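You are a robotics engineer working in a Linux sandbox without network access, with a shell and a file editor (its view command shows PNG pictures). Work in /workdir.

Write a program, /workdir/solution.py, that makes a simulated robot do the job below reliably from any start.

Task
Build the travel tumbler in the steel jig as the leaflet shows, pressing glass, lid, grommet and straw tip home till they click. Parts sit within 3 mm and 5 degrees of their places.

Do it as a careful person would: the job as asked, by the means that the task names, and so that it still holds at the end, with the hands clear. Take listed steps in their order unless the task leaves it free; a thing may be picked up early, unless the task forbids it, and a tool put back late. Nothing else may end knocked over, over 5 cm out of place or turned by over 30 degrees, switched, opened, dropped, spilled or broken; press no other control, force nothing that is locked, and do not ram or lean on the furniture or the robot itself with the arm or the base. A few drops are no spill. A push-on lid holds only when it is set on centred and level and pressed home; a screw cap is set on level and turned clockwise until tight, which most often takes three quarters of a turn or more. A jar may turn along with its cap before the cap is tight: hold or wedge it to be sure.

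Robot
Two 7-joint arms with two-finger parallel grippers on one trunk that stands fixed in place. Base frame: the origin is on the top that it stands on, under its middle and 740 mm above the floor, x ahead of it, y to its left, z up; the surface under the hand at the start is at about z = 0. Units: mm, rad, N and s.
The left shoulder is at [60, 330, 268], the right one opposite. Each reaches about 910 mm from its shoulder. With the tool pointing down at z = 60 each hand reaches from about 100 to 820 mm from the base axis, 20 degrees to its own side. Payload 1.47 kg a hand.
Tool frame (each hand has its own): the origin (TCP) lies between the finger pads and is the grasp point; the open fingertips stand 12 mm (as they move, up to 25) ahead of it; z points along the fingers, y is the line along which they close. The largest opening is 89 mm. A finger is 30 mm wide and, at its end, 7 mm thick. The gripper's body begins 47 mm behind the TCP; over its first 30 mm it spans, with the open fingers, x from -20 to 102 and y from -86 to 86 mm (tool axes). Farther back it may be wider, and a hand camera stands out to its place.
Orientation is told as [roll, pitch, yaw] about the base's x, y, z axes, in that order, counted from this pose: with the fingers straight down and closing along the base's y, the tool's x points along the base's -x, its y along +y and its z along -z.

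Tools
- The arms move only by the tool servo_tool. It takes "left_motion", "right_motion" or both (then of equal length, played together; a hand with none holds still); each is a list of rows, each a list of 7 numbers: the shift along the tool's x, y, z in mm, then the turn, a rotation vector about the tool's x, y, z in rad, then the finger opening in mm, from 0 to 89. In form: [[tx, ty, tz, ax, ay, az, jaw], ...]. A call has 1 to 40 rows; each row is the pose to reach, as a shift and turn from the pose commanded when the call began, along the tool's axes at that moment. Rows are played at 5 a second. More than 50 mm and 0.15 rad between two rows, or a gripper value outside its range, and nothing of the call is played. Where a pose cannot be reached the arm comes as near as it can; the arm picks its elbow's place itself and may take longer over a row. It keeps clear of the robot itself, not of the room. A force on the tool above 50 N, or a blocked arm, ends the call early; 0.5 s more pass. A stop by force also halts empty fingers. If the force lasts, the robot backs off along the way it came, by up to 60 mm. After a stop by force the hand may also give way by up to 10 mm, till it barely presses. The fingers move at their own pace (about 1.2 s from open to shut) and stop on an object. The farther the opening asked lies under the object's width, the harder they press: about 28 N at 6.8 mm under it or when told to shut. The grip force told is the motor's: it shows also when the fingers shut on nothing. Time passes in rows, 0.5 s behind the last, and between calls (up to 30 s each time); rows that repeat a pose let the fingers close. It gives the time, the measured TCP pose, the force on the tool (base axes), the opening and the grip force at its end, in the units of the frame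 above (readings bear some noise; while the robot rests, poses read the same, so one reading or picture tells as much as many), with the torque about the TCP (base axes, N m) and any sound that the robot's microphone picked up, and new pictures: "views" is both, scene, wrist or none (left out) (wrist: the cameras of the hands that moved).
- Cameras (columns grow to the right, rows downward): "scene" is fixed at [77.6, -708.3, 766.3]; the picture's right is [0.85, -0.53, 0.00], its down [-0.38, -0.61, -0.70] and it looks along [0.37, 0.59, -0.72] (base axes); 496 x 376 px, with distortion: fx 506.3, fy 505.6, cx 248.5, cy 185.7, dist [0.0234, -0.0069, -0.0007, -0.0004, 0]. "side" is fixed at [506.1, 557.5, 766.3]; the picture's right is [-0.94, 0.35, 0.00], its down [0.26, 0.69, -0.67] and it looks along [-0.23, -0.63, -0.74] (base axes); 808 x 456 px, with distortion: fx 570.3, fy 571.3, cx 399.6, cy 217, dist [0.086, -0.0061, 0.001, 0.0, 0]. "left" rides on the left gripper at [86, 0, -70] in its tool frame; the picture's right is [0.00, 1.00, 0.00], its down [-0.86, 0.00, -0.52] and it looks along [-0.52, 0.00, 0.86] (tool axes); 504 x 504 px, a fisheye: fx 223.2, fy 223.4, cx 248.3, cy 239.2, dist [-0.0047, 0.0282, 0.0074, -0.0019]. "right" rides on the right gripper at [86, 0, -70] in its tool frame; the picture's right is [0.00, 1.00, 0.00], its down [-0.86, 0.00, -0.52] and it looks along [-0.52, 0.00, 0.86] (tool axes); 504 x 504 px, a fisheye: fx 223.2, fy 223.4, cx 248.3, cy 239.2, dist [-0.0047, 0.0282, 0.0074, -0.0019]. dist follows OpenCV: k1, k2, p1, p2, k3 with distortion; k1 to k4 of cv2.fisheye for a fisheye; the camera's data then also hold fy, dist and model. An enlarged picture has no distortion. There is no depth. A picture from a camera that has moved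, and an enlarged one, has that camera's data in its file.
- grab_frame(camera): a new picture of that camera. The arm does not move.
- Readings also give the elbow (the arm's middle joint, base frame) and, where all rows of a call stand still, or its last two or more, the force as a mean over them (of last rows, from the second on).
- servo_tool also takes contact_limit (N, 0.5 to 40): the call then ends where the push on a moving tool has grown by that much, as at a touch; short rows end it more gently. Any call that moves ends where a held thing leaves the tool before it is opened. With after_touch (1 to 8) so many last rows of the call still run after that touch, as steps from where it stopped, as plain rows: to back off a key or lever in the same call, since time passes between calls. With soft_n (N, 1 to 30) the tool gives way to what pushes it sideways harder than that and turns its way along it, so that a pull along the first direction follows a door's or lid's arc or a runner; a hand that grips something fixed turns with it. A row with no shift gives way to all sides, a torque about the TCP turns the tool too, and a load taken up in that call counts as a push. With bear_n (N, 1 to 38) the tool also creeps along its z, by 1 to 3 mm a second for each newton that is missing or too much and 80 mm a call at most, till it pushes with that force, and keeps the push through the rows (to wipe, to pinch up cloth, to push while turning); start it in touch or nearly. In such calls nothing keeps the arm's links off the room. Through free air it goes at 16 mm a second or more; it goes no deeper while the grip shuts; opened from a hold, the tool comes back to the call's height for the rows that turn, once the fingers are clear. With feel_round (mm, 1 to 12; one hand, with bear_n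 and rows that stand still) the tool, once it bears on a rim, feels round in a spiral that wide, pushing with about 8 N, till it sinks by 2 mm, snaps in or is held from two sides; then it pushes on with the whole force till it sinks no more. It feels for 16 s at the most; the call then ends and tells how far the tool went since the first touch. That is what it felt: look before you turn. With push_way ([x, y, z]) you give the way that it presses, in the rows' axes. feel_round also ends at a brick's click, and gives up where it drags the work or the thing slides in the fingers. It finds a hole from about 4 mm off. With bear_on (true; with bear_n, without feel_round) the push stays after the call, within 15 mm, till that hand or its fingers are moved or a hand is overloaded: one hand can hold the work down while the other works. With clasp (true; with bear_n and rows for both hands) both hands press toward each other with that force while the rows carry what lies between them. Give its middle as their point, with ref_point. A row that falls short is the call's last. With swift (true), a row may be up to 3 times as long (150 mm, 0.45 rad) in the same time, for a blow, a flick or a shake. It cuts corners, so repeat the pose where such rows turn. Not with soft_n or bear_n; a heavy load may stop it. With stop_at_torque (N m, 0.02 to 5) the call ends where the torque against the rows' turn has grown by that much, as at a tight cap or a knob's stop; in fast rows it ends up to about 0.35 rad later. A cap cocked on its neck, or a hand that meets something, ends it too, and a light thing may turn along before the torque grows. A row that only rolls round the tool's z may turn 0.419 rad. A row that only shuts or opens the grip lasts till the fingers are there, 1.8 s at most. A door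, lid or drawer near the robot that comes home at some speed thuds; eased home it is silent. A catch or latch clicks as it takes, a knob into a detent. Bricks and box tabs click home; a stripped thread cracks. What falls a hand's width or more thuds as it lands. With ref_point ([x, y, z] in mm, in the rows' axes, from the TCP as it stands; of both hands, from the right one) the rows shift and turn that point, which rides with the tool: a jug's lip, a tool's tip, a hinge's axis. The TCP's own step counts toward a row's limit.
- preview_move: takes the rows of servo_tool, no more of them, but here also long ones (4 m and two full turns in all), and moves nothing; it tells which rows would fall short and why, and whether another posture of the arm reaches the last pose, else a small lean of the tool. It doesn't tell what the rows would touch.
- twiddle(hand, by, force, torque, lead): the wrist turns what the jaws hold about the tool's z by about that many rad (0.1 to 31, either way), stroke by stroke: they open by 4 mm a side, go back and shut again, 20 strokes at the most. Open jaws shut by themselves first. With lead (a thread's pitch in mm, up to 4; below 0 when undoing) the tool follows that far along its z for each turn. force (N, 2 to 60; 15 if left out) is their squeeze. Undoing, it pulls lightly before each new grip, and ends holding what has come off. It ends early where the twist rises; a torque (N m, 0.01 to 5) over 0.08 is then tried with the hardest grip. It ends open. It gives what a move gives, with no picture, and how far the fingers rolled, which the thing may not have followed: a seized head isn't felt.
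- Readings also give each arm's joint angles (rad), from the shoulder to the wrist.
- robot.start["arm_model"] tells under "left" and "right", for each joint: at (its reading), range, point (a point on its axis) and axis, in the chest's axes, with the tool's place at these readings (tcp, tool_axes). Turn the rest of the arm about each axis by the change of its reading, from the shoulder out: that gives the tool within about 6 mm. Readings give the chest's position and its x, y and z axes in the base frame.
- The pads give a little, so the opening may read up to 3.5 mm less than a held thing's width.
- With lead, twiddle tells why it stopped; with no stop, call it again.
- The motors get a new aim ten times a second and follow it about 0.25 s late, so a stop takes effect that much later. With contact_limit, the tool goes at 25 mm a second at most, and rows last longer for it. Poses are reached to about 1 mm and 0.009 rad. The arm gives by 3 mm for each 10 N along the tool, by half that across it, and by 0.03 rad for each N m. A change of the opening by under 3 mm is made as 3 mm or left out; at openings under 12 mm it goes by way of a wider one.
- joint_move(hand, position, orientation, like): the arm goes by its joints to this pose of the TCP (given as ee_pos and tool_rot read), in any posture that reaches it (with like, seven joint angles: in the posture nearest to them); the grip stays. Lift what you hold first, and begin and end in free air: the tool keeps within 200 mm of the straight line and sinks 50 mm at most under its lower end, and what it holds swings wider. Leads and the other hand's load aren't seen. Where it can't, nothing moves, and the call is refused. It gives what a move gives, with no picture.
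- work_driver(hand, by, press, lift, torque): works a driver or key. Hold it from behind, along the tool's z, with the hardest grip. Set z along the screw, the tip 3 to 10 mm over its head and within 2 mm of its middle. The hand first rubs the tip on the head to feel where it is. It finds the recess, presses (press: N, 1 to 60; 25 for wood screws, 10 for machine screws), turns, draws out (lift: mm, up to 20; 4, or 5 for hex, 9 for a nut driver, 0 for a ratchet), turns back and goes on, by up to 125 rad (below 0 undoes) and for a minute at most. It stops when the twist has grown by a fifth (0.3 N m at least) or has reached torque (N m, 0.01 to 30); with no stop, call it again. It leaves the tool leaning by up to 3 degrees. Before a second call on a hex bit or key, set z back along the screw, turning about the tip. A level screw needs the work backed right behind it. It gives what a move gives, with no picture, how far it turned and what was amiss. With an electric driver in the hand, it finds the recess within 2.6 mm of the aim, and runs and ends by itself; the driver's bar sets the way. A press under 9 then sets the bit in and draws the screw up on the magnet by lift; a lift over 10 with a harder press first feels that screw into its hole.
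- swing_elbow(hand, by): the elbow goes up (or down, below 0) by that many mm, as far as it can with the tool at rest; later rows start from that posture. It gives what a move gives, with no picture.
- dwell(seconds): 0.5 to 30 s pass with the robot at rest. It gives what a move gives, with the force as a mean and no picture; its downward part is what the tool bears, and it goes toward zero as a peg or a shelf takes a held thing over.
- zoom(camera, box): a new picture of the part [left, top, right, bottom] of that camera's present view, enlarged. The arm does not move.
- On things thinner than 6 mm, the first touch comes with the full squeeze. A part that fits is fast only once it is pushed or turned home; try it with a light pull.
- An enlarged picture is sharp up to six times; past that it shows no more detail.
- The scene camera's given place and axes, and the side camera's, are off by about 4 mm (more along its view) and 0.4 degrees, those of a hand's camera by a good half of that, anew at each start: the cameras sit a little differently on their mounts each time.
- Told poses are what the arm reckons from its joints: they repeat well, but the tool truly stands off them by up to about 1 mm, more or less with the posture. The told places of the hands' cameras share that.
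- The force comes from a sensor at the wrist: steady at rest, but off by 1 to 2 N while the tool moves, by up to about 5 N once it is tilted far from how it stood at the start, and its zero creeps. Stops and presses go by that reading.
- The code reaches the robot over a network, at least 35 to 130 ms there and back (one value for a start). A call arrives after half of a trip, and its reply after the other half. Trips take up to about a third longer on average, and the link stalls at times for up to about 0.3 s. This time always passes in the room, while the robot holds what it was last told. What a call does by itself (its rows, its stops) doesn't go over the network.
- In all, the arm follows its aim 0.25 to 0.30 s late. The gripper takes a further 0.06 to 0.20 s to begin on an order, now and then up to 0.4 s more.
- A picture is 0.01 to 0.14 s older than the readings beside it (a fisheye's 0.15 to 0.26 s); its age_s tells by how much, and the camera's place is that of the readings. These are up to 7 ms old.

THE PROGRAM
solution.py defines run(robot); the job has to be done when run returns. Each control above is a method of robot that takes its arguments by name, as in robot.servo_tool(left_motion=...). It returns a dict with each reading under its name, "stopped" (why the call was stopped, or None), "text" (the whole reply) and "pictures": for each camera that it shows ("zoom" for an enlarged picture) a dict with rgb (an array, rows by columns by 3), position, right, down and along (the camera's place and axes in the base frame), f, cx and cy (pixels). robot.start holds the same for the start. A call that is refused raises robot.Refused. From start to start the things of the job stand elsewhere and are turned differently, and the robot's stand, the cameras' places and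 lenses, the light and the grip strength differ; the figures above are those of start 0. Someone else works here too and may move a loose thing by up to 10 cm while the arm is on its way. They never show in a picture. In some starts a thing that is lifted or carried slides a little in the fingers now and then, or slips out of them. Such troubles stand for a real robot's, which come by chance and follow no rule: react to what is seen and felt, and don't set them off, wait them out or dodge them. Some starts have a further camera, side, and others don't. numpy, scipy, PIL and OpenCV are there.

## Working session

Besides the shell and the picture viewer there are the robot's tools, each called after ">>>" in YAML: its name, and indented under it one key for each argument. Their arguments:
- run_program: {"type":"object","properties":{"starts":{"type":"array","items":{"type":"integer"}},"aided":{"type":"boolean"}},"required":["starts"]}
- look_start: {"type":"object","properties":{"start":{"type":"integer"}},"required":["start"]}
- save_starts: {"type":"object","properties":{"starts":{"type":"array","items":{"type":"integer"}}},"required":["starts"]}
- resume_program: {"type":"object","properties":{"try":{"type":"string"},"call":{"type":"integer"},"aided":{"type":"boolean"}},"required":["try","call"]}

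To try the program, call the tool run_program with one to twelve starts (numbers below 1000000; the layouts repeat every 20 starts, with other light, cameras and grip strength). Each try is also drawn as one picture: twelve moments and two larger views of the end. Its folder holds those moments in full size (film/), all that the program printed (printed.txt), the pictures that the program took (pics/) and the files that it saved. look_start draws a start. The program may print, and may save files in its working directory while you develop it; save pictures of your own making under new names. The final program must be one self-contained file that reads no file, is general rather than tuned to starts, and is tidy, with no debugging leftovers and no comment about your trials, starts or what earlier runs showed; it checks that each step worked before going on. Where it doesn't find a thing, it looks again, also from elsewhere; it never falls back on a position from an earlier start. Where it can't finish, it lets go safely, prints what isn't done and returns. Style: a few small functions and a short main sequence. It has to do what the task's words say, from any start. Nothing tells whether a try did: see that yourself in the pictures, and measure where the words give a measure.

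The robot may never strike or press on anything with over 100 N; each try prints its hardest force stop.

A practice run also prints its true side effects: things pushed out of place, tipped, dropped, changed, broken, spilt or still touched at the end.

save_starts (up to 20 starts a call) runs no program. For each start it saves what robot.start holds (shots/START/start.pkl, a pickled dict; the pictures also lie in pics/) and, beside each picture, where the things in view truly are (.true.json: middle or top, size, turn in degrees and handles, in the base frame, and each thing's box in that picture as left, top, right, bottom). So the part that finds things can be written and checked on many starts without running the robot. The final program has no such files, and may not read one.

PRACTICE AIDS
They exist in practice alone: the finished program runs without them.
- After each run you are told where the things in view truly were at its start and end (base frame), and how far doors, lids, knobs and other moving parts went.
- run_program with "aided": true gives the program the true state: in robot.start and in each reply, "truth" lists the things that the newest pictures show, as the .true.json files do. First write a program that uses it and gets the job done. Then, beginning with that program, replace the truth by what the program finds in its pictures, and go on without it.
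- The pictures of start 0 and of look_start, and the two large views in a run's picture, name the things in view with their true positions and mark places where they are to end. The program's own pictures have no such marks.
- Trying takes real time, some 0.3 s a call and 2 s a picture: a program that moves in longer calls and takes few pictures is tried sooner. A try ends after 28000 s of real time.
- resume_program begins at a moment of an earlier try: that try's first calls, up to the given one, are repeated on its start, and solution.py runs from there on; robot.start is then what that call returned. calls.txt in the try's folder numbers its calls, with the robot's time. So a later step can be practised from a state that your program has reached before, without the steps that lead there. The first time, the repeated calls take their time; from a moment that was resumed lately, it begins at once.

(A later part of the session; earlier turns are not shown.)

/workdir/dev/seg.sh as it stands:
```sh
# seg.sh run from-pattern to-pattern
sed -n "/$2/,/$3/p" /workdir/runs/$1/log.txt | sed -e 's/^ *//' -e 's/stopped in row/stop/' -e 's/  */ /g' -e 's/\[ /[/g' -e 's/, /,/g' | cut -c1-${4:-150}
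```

View /workdir/tmp/m.png

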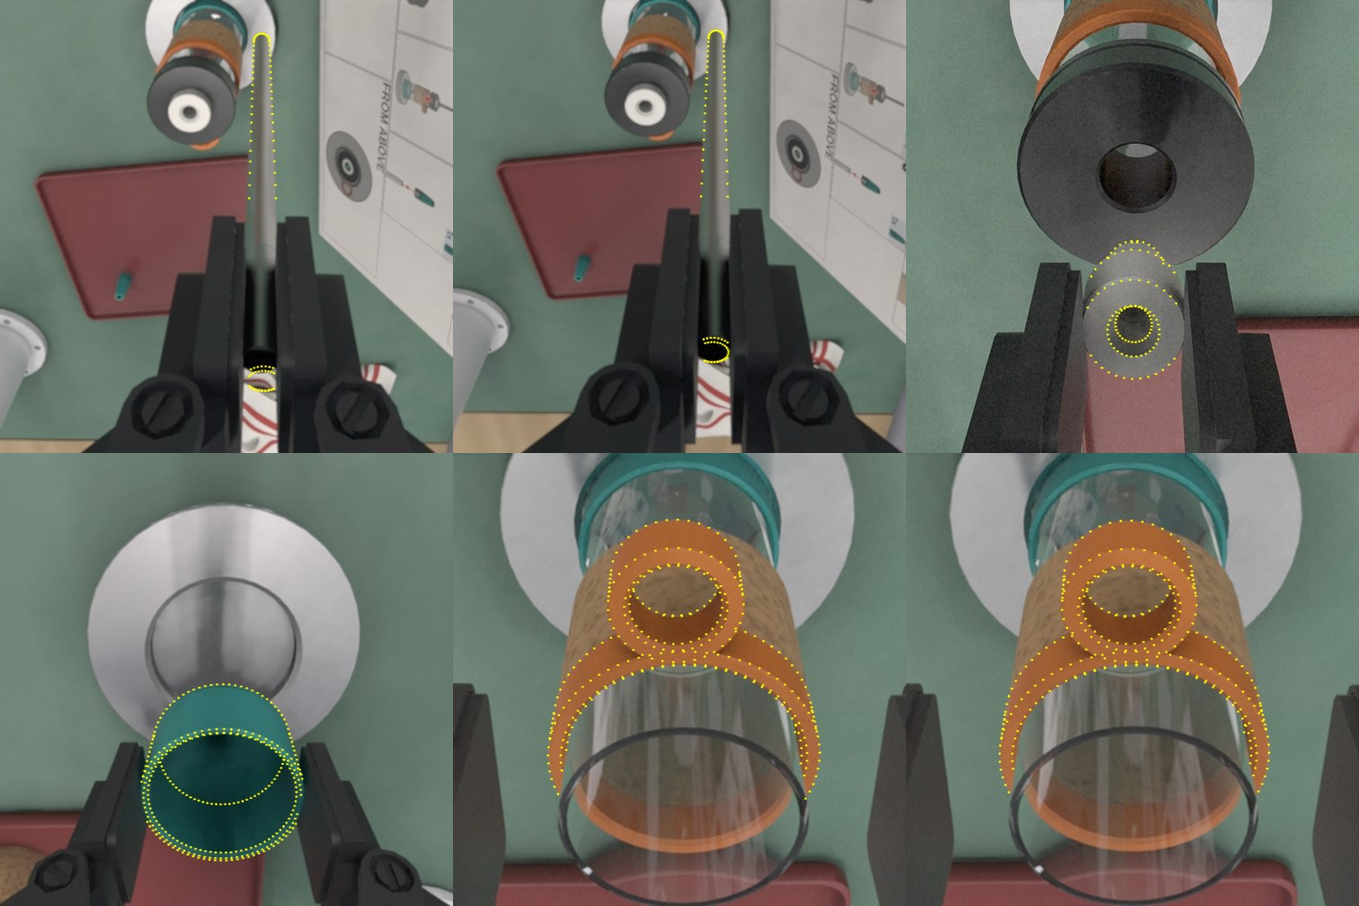

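```bash
cd /workdir; for r in runs/020_*; do echo $r $(sed -n '/settle left carry/,/install right/p' $r/log.txt | grep 'fit carry\|> push\|> turn_l' | sed -e 's/.*fit carry ring \(m[0-9.]*\) mid \[[^ ]* *[^ ]* *[^ ]* *\([0-9. ]*\)\].*head \([-0-9]*\).* T \(.*\) #.*/[\1 h\3 T\4]/' -e 's/ left.*//' | uniq); done; sh dev/seg.sh 020_start6 'settle left carry' 'install right lid' 150
```

```text
runs/020_start0 [m0.35 h-91 T8 -89.0] [m0.74 h-89 T8 -89.0] > push_home [m0.74 h-85 T0 -85.0] [m0.37 h-84 T0 -85.0] > turn_loop [m0.79 h-90 T0 -90.0] [m0.78 h-90 T0 -90.0]
runs/020_start1 [m0.35 h-90 T10 -90.0] [m0.82 h-90 T10 -90.0] > push_home [m0.44 h-91 T9 -90.0] [m0.81 h-90 T9 -90.0] > push_home [m0.81 h-100 T0 -101.0] [m0.33 h-97 T0 -101.0] > turn_loop [m0.75 h-90 T0 -91.0]
runs/020_start10 [m0.71 h-89 T0 -89.0] [m0.26 h-87 T0 -89.0]
runs/020_start11 [m0.76 h-89 T0 -89.0] [m0.21 h-89 T0 -89.0]
runs/020_start12
runs/020_start13 [m0.27 h-91 T9 -90.0] [m0.79 h-90 T9 -90.0] > push_home [m0.79 h-90 T0 -89.0] [m0.36 h-88 T0 -89.0]
runs/020_start15 [m0.34 h-93 T6 -90.0] [m0.74 h-90 T6 -90.0] > push_home [m0.70 h-91 T0 -91.0] [m0.67 h-91 T0 -91.0]
runs/020_start3 [m0.70 h-88 T0 -88.0] [m0.22 h-89 T0 -88.0] > turn_loop [m0.80 h-89 T0 -89.0] [m0.81 h-89 T0 -89.0]
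runs/020_start4 [m0.69 h-93 T0 -93.0] [m0.26 h-91 T0 -93.0] > turn_loop [m0.77 h-90 T0 -90.0] [m0.76 h-90 T0 -90.0]
runs/020_start6 [m0.36 h-92 T10 -90.0] [m0.77 h-90 T10 -90.0] > push_home [m0.70 h-86 T0 -86.0] [m0.37 h-84 T0 -86.0] > turn_loop [m0.73 h-87 T0 -87.0] [m0.72 h-87 T0 -87.0] > turn_loop [m0.73 h-88 T0 -88.0] [m0.74 h-88 T0 -88.0]
runs/020_start7
runs/020_start8 [m0.54 h-88 T6 -89.0] [m0.81 h-89 T6 -89.0] > push_home [m0.73 h-86 T0 -86.0] [m0.71 h-86 T0 -86.0] > turn_loop [m0.77 h-89 T0 -90.0]
> settle left carry ring call 143
fit carry ring m0.36 mid [294. 3.6 133.5] moved [0.1 0.5 11.5] tilt [-0.7 -4.2] head -92 ERR [1. 0.1 -2.5] T 10 -90.0 #144 0.4s
fit carry ring m0.77 mid [293. 3.1 138. ] moved [-0.2 0.8 -7.9] tilt [-0.1 -10.1] head -90 ERR [0. -0.4 2. ] T 10 -90.0 #144 0.5s
> push_home left carry ring 0 call 144
. l 3 t286 [299.4,27.5,202.5] [0. 1.1 163.3] F [-0.1,-0.1,0.3] gap 61.9 0.0 
. l 4 t288 [293.9,-3.0,182.5] [0.5 -0.3 179.9] F [-0.1,0.2,-0.1] gap 61.9 0.0 
. l 2 t289 [293.7,-3.1,174.1] [0.5 -0.3 179.9] F [-0.1,-0.2,0.2] gap 61.9 0.1 
. l 15 t290 [293.9,-3.0,167.7] [0.5 -0.2 179.9] F [0.0,0.0,0.3] gap 61.9 0.1 stop 6 (left hand)
> bear_down left 4 call 148
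. l 2 t291 [293.7,-2.2,165.4] [0.5 -0.3 179.9] F [-0.1,0.1,0.2] gap 61.9 0.0 
. l 2 t292 [293.9,-2.2,163.4] [0.5 -0.3 179.9] F [-0.3,-0.3,0.0] gap 61.9 0.1 
. l 2 t294 [294.0,-2.4,161.4] [0.5 -0.3 179.9] F [0.0,-0.1,0.1] gap 61.9 0.0 
. l 2 t294 [294.0,-2.4,160.5] [0.5 -0.3 179.9] F [0.1,-0.3,0.2] gap 61.9 0.0 
. l 2 t296 [294.0,-2.4,158.4] [0.5 -0.3 179.9] F [-0.4,-0.1,0.5] gap 61.9 0.1 
. l 2 t297 [294.0,-2.1,156.3] [0.5 -0.3 179.9] F [-0.4,0.2,0.2] gap 61.9 0.1 
. l 2 t298 [294.0,-2.3,155.4] [0.5 -0.3 179.9] F [-0.3,0.2,0.1] gap 61.9 0.1 
. l 2 t299 [293.4,-2.8,153.4] [0.5 -0.3 179.9] F [-0.2,0.0,0.2] gap 61.9 0.0 
. l 2 t300 [293.4,-2.8,151.0] [0.5 -0.3 179.9] F [-0.3,0.0,0.1] gap 61.9 0.0 
. l 2 t301 [294.5,-2.5,149.0] [0.5 -0.3 179.9] F [-0.3,0.4,0.4] gap 61.9 0.2 
. l 2 t302 [294.0,-2.3,148.7] [0.5 -0.1 179.9] F [0.9,0.1,2.9] gap 62.4 0.7 
. l 2 t303 [294.5,-2.7,148.5] [0.4 -0.1 179.9] F [-0.4,0.6,5.1] gap 62.4 1.1 
. l 2 t304 [294.5,-2.6,148.7] [0.5 -0.2 179.9] F [-0.2,0.1,1.4] gap 62.4 0.4 
. l 3 t305 [294.5,-2.6,148.7] [0.5 -0.2 179.9] F [-0.3,-0.1,0.3] gap 68.3 0.1 
. l 5 t307 [293.3,-2.0,192.5] [0.5 -0.2 179.9] F [-0.4,-0.3,0.0] gap 68.3 0.1 
fit carry ring m0.70 mid [293.4 3.1 121.9] moved [-0.6 0. -0.1] tilt [0.3 -0.4] head -86 ERR [0.2 -0.4 -0.1] T 0 -86.0 #164 0.5s
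fit carry ring m0.37 mid [292.4 3. 127.3] moved [-0.6 -0.2 -10.7] tilt [1.4 -6.9] head -84 ERR [-0.8 -0.5 5.3] T 0 -86.0 #164 0.4s
> turn_loop left call 164
. l 3 t310 [293.3,-2.0,192.3] [0.5 -0.2 179.9] F [-0.5,0.0,0.0] gap 52.4 0.2 
. l 14 t313 [294.1,-40.2,192.3] [0.2 0.4 90.1] F [-0.6,-0.2,-0.3] gap 52.4 0.1 
. l 4 t315 [293.7,-40.9,178.8] [0.2 0.4 90.1] F [-0.2,0.0,0.2] gap 52.4 0.0 
. l 13 t318 [294.4,-41.0,143.6] [0.2 0.4 90.1] F [-0.4,0.2,0.1] gap 52.4 0.2 
. l 3 t320 [294.2,-41.0,144.7] [0.2 0.4 90.1] F [-0.3,0.2,0.2] gap 26.3 0.0 
. l 3 t321 [294.2,-41.0,144.6] [0.2 0.4 90.1] F [-0.2,0.3,0.2] gap 52.4 0.0 
. l 6 t323 [293.4,-40.5,199.5] [0.2 0.4 90.2] F [-0.5,-0.1,-0.2] gap 52.4 0.1 
fit carry ring m0.73 mid [293.4 3.7 122.2] moved [-0.5 0.7 0.2] tilt [-0.4 0.2] head -87 ERR [1. 0.2 0.2] T 0 -87.0 #172 0.5s
fit carry ring m0.72 mid [293.4 3.7 122.2] moved [0.1 0.7 0.4] tilt [-0.4 0.1] head -87 ERR [1. 0.2 0.2] T 0 -87.0 #172 0.4s
> turn_loop left call 172
. l 3 t325 [293.4,-40.5,199.2] [0.2 0.4 90.1] F [-0.3,0.0,-0.2] gap 52.4 0.0 
. l 2 t326 [294.8,-40.8,199.0] [0.2 0.4 90.2] F [-0.5,0.1,-0.1] gap 52.4 0.0 
. l 6 t328 [293.7,-41.5,179.4] [0.2 0.4 90.1] F [-0.3,-0.2,-0.2] gap 52.4 0.1 
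. l 13 t332 [293.9,-40.8,144.0] [0.2 0.4 90.1] F [-0.7,-0.1,-0.2] gap 52.4 0.1 
. l 3 t334 [294.0,-40.8,144.0] [0.2 0.4 90.1] F [-0.5,-0.1,-0.2] gap 26.3 0.1 
. l 3 t336 [294.0,-40.7,143.9] [0.2 0.4 90.1] F [-0.7,0.0,-0.1] gap 52.4 0.0 
. l 6 t337 [294.2,-40.1,199.7] [0.2 0.4 90.1] F [-0.9,0.1,-0.2] gap 52.4 0.1 
fit carry ring m0.73 mid [293.3 3.7 122.4] moved [-0.6 0.7 0.4] tilt [-0.4 0.1] head -88 ERR [0.7 0.2 0.4] T 0 -88.0 #180 0.5s
fit carry ring m0.74 mid [293.3 3.8 122.3] moved [-0.1 0. 0.1] tilt [-0.5 0.1] head -88 ERR [0.7 0.3 0.3] T 0 -88.0 #180 0.4s
. l 7 t341 [294.4,-39.1,329.8] [0.2 0.4 90.1] F [-0.5,0.2,0.2] gap 52.4 0.1 
. l 16 t344 [350.3,481.0,325.1] [0.2 0.4 90.1] F [-0.5,0.3,-0.2] gap 52.4 0.0 
> install right lid call 182
```

```bash
cd /workdir && ls && ls dev && wc -l dev/*.py && cat dev/vision.py
```

```text
dev
pics
runs
shots
solution.py
start0
tmp
base.py
build.sh
col.py
finder.py
job.py
last.sh
mont.py
motion.py
p1.py
p2.py
p3.py
p4.py
p5.py
p6.py
p7.py
p8.py
probe.sh
probe_base.py
q1.py
q2.py
seg.sh
side.py
slides.py
snaps.py
sum.sh
t2.py
t_edges.py
t_find.py
t_fit.py
t_hand.py
tail.py
tl.py
top.py
vision.py
   68 dev/base.py
   26 dev/col.py
  129 dev/finder.py
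  415 dev/job.py
   14 dev/mont.py
  189 dev/motion.py
   25 dev/p1.py
   22 dev/p2.py
   47 dev/p3.py
   58 dev/p4.py
   50 dev/p5.py
   62 dev/p6.py
   47 dev/p7.py
   25 dev/p8.py
   22 dev/probe_base.py
   10 dev/q1.py
   18 dev/q2.py
   17 dev/side.py
   13 dev/slides.py
   12 dev/snaps.py
   13 dev/t2.py
   25 dev/t_edges.py
   15 dev/t_find.py
   25 dev/t_fit.py
   22 dev/t_hand.py
   80 dev/tail.py
   33 dev/tl.py
   29 dev/top.py
  301 dev/vision.py
 1812 total
"""Builds the travel tumbler in its steel jig, part by part, as the leaflet shows.

Each part is found in the hand cameras' pictures, measured by fitting its outline to the edges
of an enlarged picture, measured again in the fingers, and then set down by touch.
Lengths are in mm, angles in rad, forces in N; places are in the robot's base frame.
"""
from dataclasses import dataclass
from functools import lru_cache
from itertools import product

import cv2
import numpy as np
from scipy.optimize import least_squares
from scipy.spatial.transform import Rotation

UP = np.array([0.0, 0.0, 1.0])
RIGHT = np.array([0.0, -1.0, 0.0])
EYE = np.eye(3)
YAWS = np.arange(24) * np.pi / 12
TRAY_FLOOR = 5.0
LOOP_OFFSET = 38.8      # from the carry ring's middle to the middle of its loop
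RING_PINCH = 24.2       # from the carry ring's middle to the middle between the fingers that hold its wall
LEAFLET_WIDTH, LEAFLET_HEIGHT, LEAFLET_LEAN = 440.0, 270.0, 0.33
MAST = np.array([[x, y, 700.0] for x in (-60, 60) for y in (-60, 60)])
FOUND = 0.55            # least score of a part that counts as found
SURE = 0.45             # least share of a part's edges that a picture has to confirm


@dataclass(frozen=True)
class Part:
    name: str
    colour: str
    outline: tuple           # (radius, height) corners of its section, counted from its foot
    top: tuple               # inner and outer radius of its top face
    seat: float = 0.0        # height of its foot in the finished tumbler
    grip_width: float = 0.0
    grip_depth: float = 0.0  # how far the fingertips reach down over its top
    push_gap: float = 0.0    # opening with which the fingertips stand on its top
    click: bool = False
    soft: bool = False
    loop: tuple = ()         # section of a loop on its side

    @property
    def height(self):
        return max(z for _, z in self.outline)

    @property
    def radius(self):
        return max(r for r, _ in self.outline)


JIG = Part("jig", "steel", ((0, 0), (54.6, 0), (54.6, 22), (32.1, 22), (30.1, 20), (30.1, 12), (0, 12)), (32.1, 54.6))
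HOLDER = Part("straw holder", "tray", ((0, 0), (13, 0), (13, 25), (0, 25)), (0, 13))
BOOT = Part("boot", "teal",
            ((0, 0), (27, 0), (29.5, 2.9), (29.5, 27.4), (28.1, 28), (26.9, 26.6), (26.9, 4), (0, 4)), (26.9, 29.5),
            seat=12, grip_width=58.9, grip_depth=13, push_gap=50, soft=True)
GLASS = Part("glass", "clear",
             ((0, 0), (24, 0), (26.5, 2.8), (26.5, 58.6), (24.2, 58.6), (24.2, 130), (22.4, 130), (22.4, 4), (0, 4)),
             (22.35, 24.25), seat=16, grip_width=48.5, grip_depth=32, push_gap=38, click=True)
BAND = Part("cork band", "cork", ((25.8, 0), (28.5, 0.5), (28.5, 41.5), (25.8, 42), (24.8, 41), (24.8, 1)), (24.8, 28.5),
            seat=74, grip_width=56.9, grip_depth=22, push_gap=40)
RING = Part("carry ring", "orange", ((25.8, 0), (28.5, 0.5), (28.5, 11.5), (25.8, 12), (24.8, 11), (24.8, 1)), (24.8, 28.5),
            seat=116, grip_width=8.5, grip_depth=5.5, push_gap=40,
            loop=((9.7, 0), (12.8, 0.3), (12.8, 11.5), (9.7, 12), (8.8, 11), (8.8, 1)))
LID = Part("lid", "black",
           ((8.45, 0), (20, 0), (22, 2), (22, 9), (27.5, 9.4), (27.5, 26), (26.5, 27), (9.5, 27), (8.45, 26)), (9.5, 26.5),
           seat=137, grip_width=54.9, grip_depth=13, click=True)
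GROMMET = Part("grommet", "white",
               ((4.55, 0), (7, 0), (8.2, 1.2), (8.2, 10), (12.45, 10), (12.45, 19), (6.4, 19), (4.55, 17)), (4.55, 12.45),
               seat=154, grip_width=24.9, grip_depth=7.5, click=True, soft=True)
STRAW = Part("straw", "bore", ((0, 0), (4, 0), (4, 194.5), (3.3, 195), (0, 195)), (0, 3.3),
             seat=20, grip_width=8, grip_depth=28)
TIP = Part("straw tip", "teal", ((4.2, 0), (7.5, 0), (7.5, 11), (4.5, 32), (2.95, 32), (2.95, 12), (4.2, 12)), (2.95, 6),
           seat=203, grip_width=15, grip_depth=27, click=True)
STEPS = (BOOT, GLASS, BAND, RING, LID, GROMMET, STRAW, TIP)
HOSTS = dict(zip(STEPS, (JIG, BOOT, GLASS, GLASS, GLASS, LID, GROMMET, STRAW)))     # whose top each part meets first


def turn(rotation_vector):
    return Rotation.from_rotvec(rotation_vector).as_matrix()


def unit(v):
    return v / np.maximum(np.linalg.norm(v, axis=-1, keepdims=True), 1e-9)


def circle(n):
    a = (np.arange(n) + 0.5) * 2 * np.pi / n
    return np.stack([np.cos(a), np.sin(a), 0 * a], 1)


@lru_cache
def section_mask(outline):
    """The inside of a section, in tenths of a millimetre, a little short of its edges."""
    corners = (np.array(outline) * 10 + [0, 2]).round().astype(np.int32)
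    solid = cv2.fillPoly(np.zeros(corners.max(0)[::-1] + 4, np.uint8), [corners], 1)
    return cv2.erode(solid, np.ones((5, 5), np.uint8)) > 0


@dataclass(frozen=True)
class Body:
    """A part at a place: the middle of its foot, and its axes (z along it, x toward a loop)."""
    part: Part
    foot: np.ndarray
    axes: np.ndarray
    match: float = 0.0      # share of its edges that a picture confirmed

    def at(self, height):
        return self.foot + height * self.axes[:, 2]

    @property
    def top(self):
        return self.at(self.part.height)

    @property
    def tilt(self):
        return np.arccos(np.clip(unit(self.axes[:, 2])[2], -1, 1))

    def moved(self, rotation, shift):
        return Body(self.part, rotation @ self.foot + shift, rotation @ self.axes, self.match)

    def sections(self):
        yield np.array(self.part.outline, float), self.foot
        if self.part.loop:
            yield np.array(self.part.loop, float), self.foot + LOOP_OFFSET * self.axes[:, 0]

    def hull(self, margin=0.0):
        """Points on circles round its foot and its top."""
        return np.vstack([foot + (circle(12) * (outline[:, 0].max() + margin) + z * UP) @ self.axes.T
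                          for outline, foot in self.sections() for z in (-margin, self.part.height + margin)])

    def contains(self, points):
        inside = np.zeros(points.shape[:-1], bool)
        for outline, foot in self.sections():
            solid = section_mask(tuple(map(tuple, outline)))
            q = (points - foot) @ np.linalg.inv(self.axes).T
            r = np.clip(np.hypot(q[..., 0], q[..., 1]) * 10 + 0.5, 0, solid.shape[1] - 1).astype(int)
            inside |= solid[np.clip(q[..., 2] * 10 + 2.5, 0, solid.shape[0] - 1).astype(int), r]
        return inside

    def edges(self, eye, hiders=()):
        """Points and directions of the rims and flanks that can be seen from eye."""
        points, ways = [], []
        for outline, foot in self.sections():
            e = np.linalg.solve(self.axes, eye - foot)
            for (r, z), (r0, z0), (r1, z1) in zip(np.roll(outline, 1, 0), outline, np.roll(outline, -1, 0)):
                if r0 > 0 and (r0 - r) * (z1 - z0) > (z0 - z) * (r1 - r0):
                    ring = circle(int(np.clip(3 * r0, 32, 80)))
                    points.append(foot + (ring * r0 + z0 * UP) @ self.axes.T)
                    ways.append(np.cross(UP, ring) @ self.axes.T)
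                if z1 - z0 > 7:
                    cosine = (r0 + (r1 - r0) * (e[2] - z0) / (z1 - z0)) / max(np.hypot(e[0], e[1]), 1e-6)
                    for side in (-1, 1) if abs(cosine) < 1 else ():
                        a = np.arctan2(e[1], e[0]) + side * np.arccos(cosine)
                        ends = np.array([[r0, r0, z0], [r1, r1, z1]]) * [np.cos(a), np.sin(a), 1]
                        line = np.linspace(*ends, int(np.clip((z1 - z0) / 2, 8, 30)))[1:-1]
                        points.append(foot + line @ self.axes.T)
                        ways.append(np.tile(self.axes @ unit(ends[1] - ends[0]), (len(line), 1)))
        points, ways = np.vstack(points), np.vstack(ways)
        steps = np.r_[0.5, 1.0, np.arange(1.5, 40, 1.2), np.arange(40, 200, 2.5)]
        rays = points[:, None] + steps[:, None] * unit(eye - points)[:, None]
        near = steps < np.linalg.norm(eye - points, axis=1, keepdims=True) - 25
        hidden = np.any([(thing.contains(rays) & near).any(1) for thing in (self, *hiders)], 0)
        return points[~hidden], ways[~hidden]


def standing(part, x, y, z, heading=0.0):
    return Body(part, np.array([x, y, z], float), turn(heading * UP))


class View:
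    """A picture with its camera; fix is the correction (shift, turn) of the camera's told place."""

    def __init__(self, picture, fix=np.zeros(6), white=np.ones(3)):
        told = np.stack([picture["right"], picture["down"], picture["along"]], 1)
        self.eye = picture["position"] + told @ fix[:3]
        self.axes = told @ turn(fix[3:])
        self.focal = np.array([picture["f"], picture.get("fy", picture["f"])])
        self.middle = np.array([picture["cx"], picture["cy"]])
        self.fisheye = picture["dist"] if picture.get("model") == "fisheye" else None
        self.rgb = (picture["rgb"] / white).astype(np.float32)
        self.told = np.array(picture["position"]), told

    def pixels(self, points):
        q = (points - self.eye) @ self.axes
        if self.fisheye is None:
            return q[..., :2] / np.maximum(q[..., 2:], 1) * self.focal + self.middle
        r = np.maximum(np.linalg.norm(q[..., :2], axis=-1, keepdims=True), 1e-9)
        a = np.arctan2(r, q[..., 2:])
        bent = a * (1 + sum(k * np.minimum(a, 1.3) ** (2 * i + 2) for i, k in enumerate(self.fisheye)))
        return q[..., :2] / r * bent * self.focal + self.middle

    def shows(self, uv):
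        size = np.array(self.rgb.shape[1::-1])
        within = ((uv > 3) & (uv < size - 4)).all(-1)
        if self.fisheye is not None:
            within &= np.linalg.norm(uv - self.middle, axis=-1) < 0.48 * size[0]
        return within


def sample(image, uv):
    uv = np.asarray(uv, np.float32)
    return cv2.remap(image, uv[..., 0], uv[..., 1], cv2.INTER_LINEAR, borderMode=cv2.BORDER_REPLICATE)


def gradients(rgb, blur, seen=slice(None)):
    """Products xx, xy, yy of the colour gradients, in units of the picture's grain."""
    tone = cv2.GaussianBlur(np.sqrt(rgb + 8), (0, 0), blur)
    gx, gy = cv2.Sobel(tone, -1, 1, 0), cv2.Sobel(tone, -1, 0, 1)
    tensor = np.stack([(gx * gx).sum(2), (gx * gy).sum(2), (gy * gy).sum(2)], -1)
    return tensor / (np.median((tensor[..., 0] + tensor[..., 2])[seen]) + 0.02 / blur ** 2)


def edge_strength(tensor, normal):
    """How clearly an edge runs across the normal, from 0 to 1."""
    xx, xy, yy = tensor[..., 0], tensor[..., 1], tensor[..., 2]
    nx, ny = normal[..., 0], normal[..., 1]
    across = np.sqrt(np.maximum((xx - yy) * (nx * nx - ny * ny) + 4 * xy * nx * ny, 0))
    return across / (across + 4)


def edge_terms(view, body, pivot, hiders):
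    """Pixels of a body's edges, their normals, and how they move as it shifts and turns about pivot."""
    points, ways = body.edges(view.eye, hiders)
    shown = view.shows(view.pixels(points))
    points, ways = points[shown], ways[shown]
    uv = view.pixels(points)
    along = unit(view.pixels(points + 0.1 * ways) - uv)
    motions = [e + 0 * points for e in EYE] + [np.cross(e, points - pivot) for e in EYE]
    slopes = np.stack([(view.pixels(points + 0.01 * m) - uv) / 0.01 for m in motions], -1)
    return uv, along[:, ::-1] * [1, -1], slopes


def nudged(body, pivot, change):
    rotation = turn(change[3:])
    return body.moved(rotation, pivot - rotation @ pivot + change[:3])


def fit(view, guess, pivot, doubt, frame=EYE, hiders=()):
    """Fits a body to a picture's edges.

    doubt: how far the guess may be off (one sigma), as shifts along and turns about the frame's axes.
    """
    basis = np.kron(np.eye(2), frame) * doubt
    scale = view.focal[0] / np.linalg.norm(pivot - view.eye)
    state = np.zeros(6)

    def terms():
        change = basis @ state
        uv, normal, slopes = edge_terms(view, nudged(guess, pivot, change), pivot + change[:3], hiders)
        return uv, normal, slopes @ basis

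    for step, reach in ((1.0, None), (0.35, 1.4)):
        uv, normal, slopes = terms()
        if len(uv) < 20:
            return Body(guess.part, guess.foot, guess.axes)
        tensor = gradients(view.rgb, max(0.55 * step * scale, 1.0))
        state += best_on_grid(tensor, uv, normal, slopes / scale, scale, step, reach, state)
    tensor = gradients(view.rgb, max(0.1 * scale, 1.0))
    for width in (0.8, 0.6, 0.45, 0.35, 0.35):
        uv, normal, slopes = terms()
        if len(uv) < 20:
            return Body(guess.part, guess.foot, guess.axes)
        offset, strength = nearest_edges(tensor, uv, normal, max(width * scale, 1.5))
        rows = np.einsum("ni,nij->nj", normal, slopes) / scale
        weight = strength ** 2 / (1 + (offset / (0.5 * width * scale)) ** 2) * 60 / len(uv) / 0.12 ** 2
        state += np.linalg.solve(rows.T @ (rows * weight[:, None]) + np.eye(6),
                                 rows.T @ (weight * offset / scale) - state)
    body = nudged(guess, pivot, basis @ state)
    confirmed = (strength > 0.42) & (np.abs(offset) < max(0.25 * scale, 1.0))
    return Body(body.part, body.foot, body.axes, confirmed.mean())


def best_on_grid(tensor, uv, normal, slopes, scale, step, reach, state):
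    """The change of state, tried on a grid, that lays the most edge points on edges."""
    keep = slice(None, None, len(uv) // 150 + 1)
    uv, normal, slopes = uv[keep], normal[keep], slopes[keep]
    seen = np.einsum("ni,nij->nj", normal, slopes)
    effects, ways = np.linalg.eigh(seen.T @ seen / len(seen))
    ticks = []
    for effect in np.sqrt(np.maximum(effects, 1e-12)) * 1.4:
        n = min(int(min(2.5 * effect, reach or np.inf) / step), 12)
        ticks.append(np.arange(-n, n + 1) * step / effect)
    trials = np.stack(np.meshgrid(*ticks), -1).reshape(-1, 6) @ ways.T
    cost = ((trials + state) ** 2).sum(1)
    trials = trials[np.argsort(cost)[:20000]]
    spots = uv + np.einsum("nij,kj->kni", slopes, trials) * scale
    score = edge_strength(sample(tensor, spots), normal).mean(1)
    return trials[np.argmax(score - 0.004 * ((trials + state) ** 2).sum(1))]


def nearest_edges(tensor, uv, normal, width):
    """For each point, how far along its normal the best nearby edge lies, and that edge's strength."""
    ticks = np.linspace(-1.5 * width, 1.5 * width, 25)
    profile = edge_strength(sample(tensor, uv[:, None] + ticks[:, None] * normal[:, None]), normal[:, None])
    before, here, after = profile[:, :-2], profile[:, 1:-1], profile[:, 2:]
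    peaks = here * ((here >= before) & (here > after))
    best = np.arange(len(uv)), np.argmax(peaks * np.exp(-0.5 * (ticks[1:-1] / width) ** 2), 1)
    curve = np.maximum(2 * here[best] - before[best] - after[best], 1e-6)
    between = np.clip((after[best] - before[best]) / (2 * curve), -0.5, 0.5)
    return ticks[1:-1][best[1]] + between * (ticks[1] - ticks[0]), peaks[best]
```

```bash
cd /workdir && cat dev/finder.py dev/motion.py
```

```text
def likeness(rgb, colour):
    """How much each pixel of a plan looks like a colour, from 0 to 1."""
    tone = np.log(cv2.GaussianBlur(rgb, (0, 0), 0.7) + 4)
    red, blue, light = tone[..., 0] - tone[..., 1], tone[..., 2] - tone[..., 1], tone.mean(2)

    def over(value, limit, soft=0.05):
        return np.clip(0.5 + (value - limit) / (2 * soft), 0, 1)

    if colour == "teal":
        return over(-red, 0.48, 0.12) * over(blue, -0.16)
    if colour == "tray":
        return over(red, 0.35, 0.1) * over(blue, -0.17)
    if colour == "cork":
        return over(red, 0.14) * over(-red, -0.48) * over(-blue, 0.14)
    if colour == "orange":
        return over(red, 0.48) * over(-blue, 0.22, 0.08)
    if colour in ("clear", "bore"):
        size, depth = (5, 0.1) if colour == "clear" else (11, 0.6)
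        return over(cv2.morphologyEx(light, cv2.MORPH_BLACKHAT, np.ones((size, size))), depth, 0.8 * depth)
    grey = over(red, -0.13) * over(-red, -0.25) * over(blue, -0.13)
    usual = np.median(light[light > 2.5])
    return grey * (over(usual - light, -0.3, 0.2) if colour == "black" else over(light - usual, 0.1, 0.15))


class Plan:
    """A grid on the bench, onto which views are laid at any height."""

    def __init__(self, middle, half_x, half_y, step):
        self.step = step
        grid = np.mgrid[-half_x:half_x:step, -half_y:half_y:step, 0:1][..., 0]
        self.points = (np.moveaxis(grid, 0, -1) + middle * [1, 1, 0]).astype(np.float32)

    def lay(self, view, z):
        uv = view.pixels(self.points + z * UP)
        return sample(cv2.GaussianBlur(view.rgb, (0, 0), 0.6), uv), view.shows(uv)

    def round_mean(self, image, inner, outer, wave=np.ones_like):
        """The mean over a ring about each point, weighted by a wave of twice the angle."""
        size = int(outer / self.step) + 2
        x, y = np.mgrid[-size:size + 1, -size:size + 1]
        r = np.hypot(x, y)
        ring = np.clip(r - inner / self.step + 0.5, 0, 1) * np.clip(outer / self.step - r + 0.5, 0, 1)
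        return cv2.filter2D(image.astype(np.float32), -1, ring / ring.sum() * wave(2 * np.arctan2(y, x)))

    def edges(self, view, z):
        """Edge strength at a height, times the cosine and the sine of twice the edge's direction."""
        rgb, seen = self.lay(view, z)
        tensor = gradients(rgb, 0.8, seen if seen.any() else ~seen)
        field = np.array([tensor[..., 2] - tensor[..., 0], 2 * tensor[..., 1]])
        size = np.linalg.norm(field, axis=0) + 1e-6
        return field / (size + 4 * np.sqrt(size))

    def colour(self, view, colour, z):
        rgb, seen = self.lay(view, z)
        return likeness(rgb, colour) * seen

    def face_score(self, view, colour, z, inner, outer):
        """How well a ring of a colour, with other colours round it, shows about each point."""
        shade = self.colour(view, colour, z)
        return self.round_mean(shade, inner, outer) - 0.7 * self.round_mean(shade, outer + 3, outer + 10)

    def rim_score(self, view, z, *radii):
        field = self.edges(view, z)
        return np.mean([self.round_mean(field[0], r - 0.8, r + 0.8, np.cos)
                        + self.round_mean(field[1], r - 0.8, r + 0.8, np.sin) for r in radii], 0)

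    def rod_score(self, view, z):
        """How well flanks that run away from the camera's foot point show near each point."""
        field, away = self.edges(view, z), 2 * bearing(np.moveaxis(self.points - view.eye, -1, 0))
        return self.round_mean(-field[0] * np.cos(away) - field[1] * np.sin(away), 0, 6)

    def score(self, view, part):
        """How much a view speaks for the part standing at each point, from 0 to about 1."""
        top = part.height + TRAY_FLOOR * (part is not JIG)
        if part is TIP:
            return np.mean([self.face_score(view, part.colour, z, 0, 6) for z in (12, 22, 32)], 0)
        face = self.face_score(view, part.colour, top, *part.top)
        if part is GLASS:
            return face + self.face_score(view, part.colour, TRAY_FLOOR + 58, 24.25, 26.5)
        if part is STRAW:
            rod = np.mean([self.rod_score(view, z) for z in range(50, 200, 35)], 0)
            return 0.4 * cv2.dilate(face, np.ones((7, 7))) + rod
        return 0.6 * (face + self.rim_score(view, top, *part.top))

    def likeliest(self, views, part):
        """The best place for a part, and its score."""
        seen = [self.lay(view, part.height)[1] for view in views]
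        scores = [cv2.dilate(self.score(view, part), np.ones((3, 3))) * shown for view, shown in zip(views, seen)]
        total = cv2.GaussianBlur(sum(np.sqrt(np.maximum(s, 0)) for s in scores) / np.maximum(sum(seen), 1.3), (0, 0), 1)
        best = np.unravel_index(np.argmax(total), total.shape)
        return self.points[best].astype(float), total[best] ** 2

    def share(self, views, colour):
        """How much of a colour the views that see each point show there."""
        seen = sum(self.lay(view, 0)[1] for view in views)
        return (sum(self.colour(view, colour, 0) for view in views) / np.maximum(seen, 1)).astype(np.float32)


def loop_heading(views, place):
    """Which way the loop of the carry ring at a place points."""
    plan, ways = Plan(place, 70, 70, 1.0), circle(180)
    score = sum(plan.round_mean(plan.colour(view, RING.colour, TRAY_FLOOR + RING.height), 8.5, 12.7) for view in views)
    return bearing(ways[np.argmax(sample(score, 70 + LOOP_OFFSET * ways[None, :, 1::-1]))])


def find_trays(plan, views):
    """The middles of the two red trays, the left one first."""
    red = cv2.GaussianBlur(plan.share(views, "tray"), (0, 0), 70 / plan.step, borderType=cv2.BORDER_CONSTANT)
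    middles = []
    for _ in range(2):
        middles.append(plan.points[np.unravel_index(np.argmax(red), red.shape)].astype(float))
        red[np.linalg.norm(plan.points - middles[-1], axis=-1) < 230] = 0
    return sorted(middles, key=lambda middle: -middle[1])


def find_leaflet(plan, views):
    """The two ends of the leaflet's front foot edge, the right one first, or None."""
    paper = cv2.morphologyEx(np.uint8(plan.share(views, "white") > 0.6), cv2.MORPH_CLOSE, np.ones((3, 3)))
    _, labels, sizes, _ = cv2.connectedComponentsWithStats(paper)
    if len(sizes) < 2 or sizes[1:, cv2.CC_STAT_AREA].max() * plan.step ** 2 < 15000:
        return None
    sheet = labels == 1 + np.argmax(sizes[1:, cv2.CC_STAT_AREA])
    columns = np.flatnonzero(sheet.any(0))
    front = plan.points[sheet.argmax(0)[columns], columns].astype(float)
    lines = [(front[i], unit(front[j] - front[i])) for i in range(0, len(front), 8) for j in range(i + 24, len(front), 8)]
    on_edge = max((np.abs(np.cross(front - start, way)[:, 2]) < 5 for start, way in lines), key=np.sum)
    return front[on_edge][[0, -1]]


class Trouble(Exception):
    """A step did not work."""


class Slipped(Trouble):
    """The part has left the fingers."""


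def wrapped(angle):
    return (angle + np.pi) % (2 * np.pi) - np.pi


def bearing(v):
    return np.arctan2(v[1], v[0])


def rotation_vector(rotation):
    return Rotation.from_matrix(rotation).as_rotvec()


def pointing_down(yaw, lean=0.0):
    return turn(yaw * UP) @ turn([0, lean, 0]) @ np.diag([-1.0, 1.0, -1.0])


def fingertips(gap):
    """How far the fingertips stand ahead of the grasp point."""
    return np.interp(gap, [0, 8, 25, 48, 58, 70, 89], [24.5, 25.2, 25.2, 23.3, 21.6, 18.6, 12.4])


@dataclass(frozen=True)
class Pose:
    place: np.ndarray
    axes: np.ndarray

    @property
    def yaw(self):
        return bearing(self.axes[:, 1]) - np.pi / 2

    def shifted(self, shift):
        return Pose(self.place + shift, self.axes)

    def at_height(self, z):
        return self.shifted((z - self.place[2]) * UP)

    def to_base(self, body):
        return body.moved(self.axes, self.place)

    def to_tool(self, body):
        return body.moved(self.axes.T, -self.axes.T @ self.place)


@dataclass(frozen=True)
class Fingers:
    """The two fingers, as things that hide edges from the hand's camera."""
    pose: Pose
    gap: float

    def contains(self, points):
        x, y, z = np.moveaxis((points - self.pose.place) @ self.pose.axes, -1, 0)
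        outside, back = np.abs(y) - self.gap / 2, fingertips(self.gap) - z
        return (np.abs(x) < 16.5) & (back > -1.5) & (outside > -1.2) & (outside < 9 + 0.35 * back)


class Link:
    """The robot, its newest readings, and how many joints were heard to click and not to come apart again."""

    def __init__(self, robot):
        self.robot, self.readings = robot, robot.start
        self.clicks = 0

    def servo(self, **order):
        self.readings = self.robot.servo_tool(**order)
        heard = " ".join(line for line in self.readings["text"].splitlines() if line.startswith("heard"))
        self.clicks += heard.count("snap") - heard.count("pop")
        return self.readings["stopped"]


class Hand:
    """One arm with its gripper and camera."""

    def __init__(self, link, name, side):
        self.link, self.name, self.side = link, name, side
        self.shoulder = np.array([60.0, 330.0 * side, 268.0])
        self.easy_yaw = side * np.pi / 2
        self.aim, self.jaw = self.pose, 89.0
        self.held = None
        self.fix = np.zeros(6)
        self.first_picture, self.first_pose = link.readings["pictures"][name], self.pose
        housing = np.median(self.first_picture["rgb"][420:470, 170:330], axis=(0, 1))
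        self.white = housing / housing.mean()

    def reading(self, what):
        return np.array(self.link.readings[f"{self.name}_{what}"], float)

    @property
    def pose(self):
        turned = Rotation.from_euler("xyz", self.reading("tool_rot")).as_matrix()
        return Pose(self.reading("ee_pos"), turned @ pointing_down(0))

    @property
    def force(self):
        return self.reading("ft_force")

    @property
    def gap(self):
        return float(self.reading("finger_gap"))

    @property
    def grips(self):
        return self.gap > 3 and self.reading("grip_force") > 1.2

    def play(self, poses, **options):
        """Plays poses as rows; tells why they were stopped, if they were."""
        back = self.aim.axes.T
        rows = [[*back @ (p.place - self.aim.place), *rotation_vector(back @ p.axes), self.jaw] for p in poses]
        stopped = self.link.servo(**{f"{self.name}_motion": np.array(rows).tolist()}, **options)
        pose, self.aim = self.pose, poses[-1]
        if stopped or np.abs(self.force).max() < 3:
            unloaded = pose.place - self.force * [0.15, 0.15, 0.3] * bool(stopped)
            trust = 1 if stopped or np.linalg.norm(unloaded - self.aim.place) > 1.5 else 0.5
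            astray = np.linalg.norm(rotation_vector(self.aim.axes.T @ pose.axes)) > 0.016
            self.aim = Pose(self.aim.place + trust * (unloaded - self.aim.place), pose.axes if astray else self.aim.axes)
        if stopped and self.held and "left the" in stopped:
            raise Slipped(f"the {self.held.part.name} slipped out of the fingers")
        return stopped

    def unwound(self, pose, twist=np.pi):
        """A pose's yaw, in the turn that is nearest to twist from the arm's own direction."""
        usual = bearing(pose.place - self.shoulder) + twist
        return usual + wrapped(pose.yaw - usual)

    def way(self, start, goal, shares):
        """Poses between two, turning the way round that the wrist's range allows."""
        yaws = self.unwound(start, np.pi + self.side * self.reading("joint angles")[6]), self.unwound(goal)
        tilts = [rotation_vector(pointing_down(p.yaw).T @ p.axes) for p in (start, goal)]
        return [Pose(start.place + s * (goal.place - start.place),
                     pointing_down(yaws[0] + s * (yaws[1] - yaws[0])) @ turn(tilts[0] + s * (tilts[1] - tilts[0])))
                for s in shares]

    def move(self, goal, step=35.0, **options):
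        """Goes straight to a pose; tells whether a touch stopped it."""
        coarse = self.way(self.aim, goal, np.linspace(0, 1, 9))
        swing = sum(np.linalg.norm(rotation_vector(a.axes.T @ b.axes)) for a, b in zip(coarse, coarse[1:]))
        n = int(max(np.linalg.norm(goal.place - self.aim.place) / step, swing / 0.13)) + 1
        poses = self.way(self.aim, goal, np.arange(1, n + 1) / n) + [goal]
        calls = np.array_split(poses, max(int(swing / 2.8), len(poses) // 40) + 1)
        for rows in calls:
            stopped = self.play(list(rows), **options)
            if stopped:
                return self.move(goal, step, **options) if "left the" in stopped else True
        return False

    def go(self, goal, step=35.0):
        if self.move(goal, step) or np.linalg.norm(self.pose.place - goal.place) > 8:
            raise Trouble(f"the {self.name} arm did not get where it was sent")

    def feel(self, goal, step=3.0, limit=3.0):
        return self.move(goal, step, contact_limit=limit)

    def nudge(self, shift):
        return self.play([self.aim.shifted(shift)] * 2)

    def set_jaw(self, opening):
        self.jaw = float(np.clip(opening, 0, 89))
        self.play([self.aim] * 3)

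    def camera(self):
        """The hand camera's data for the pose that the hand now has."""
        rotation = self.pose.axes @ self.first_pose.axes.T
        data = dict(self.first_picture)
        data.update({key: rotation @ data[key] for key in ("right", "down", "along")})
        data["position"] = self.pose.place + rotation @ (data["position"] - self.first_pose.place)
        return data

    def wide_view(self):
        return View(self.link.robot.grab_frame(camera=self.name)["pictures"][self.name], self.fix, self.white)

    def close_view(self, *points):
        """An enlarged picture that takes in the points."""
        wide = View(self.camera(), self.fix)
        uv = wide.pixels(np.vstack(points))
        low, high = uv.min(0), uv.max(0)
        size = np.array(wide.rgb.shape[1::-1])
        half = np.clip((high - low).max() / 2, size[0] / 12, size[0] / 3)
        middle = np.clip((low + high) / 2, half, size - half)
        box = np.r_[middle - half, middle + half].astype(int).tolist()
        return View(self.link.robot.zoom(camera=self.name, box=box)["pictures"]["zoom"], self.fix, self.white)
```

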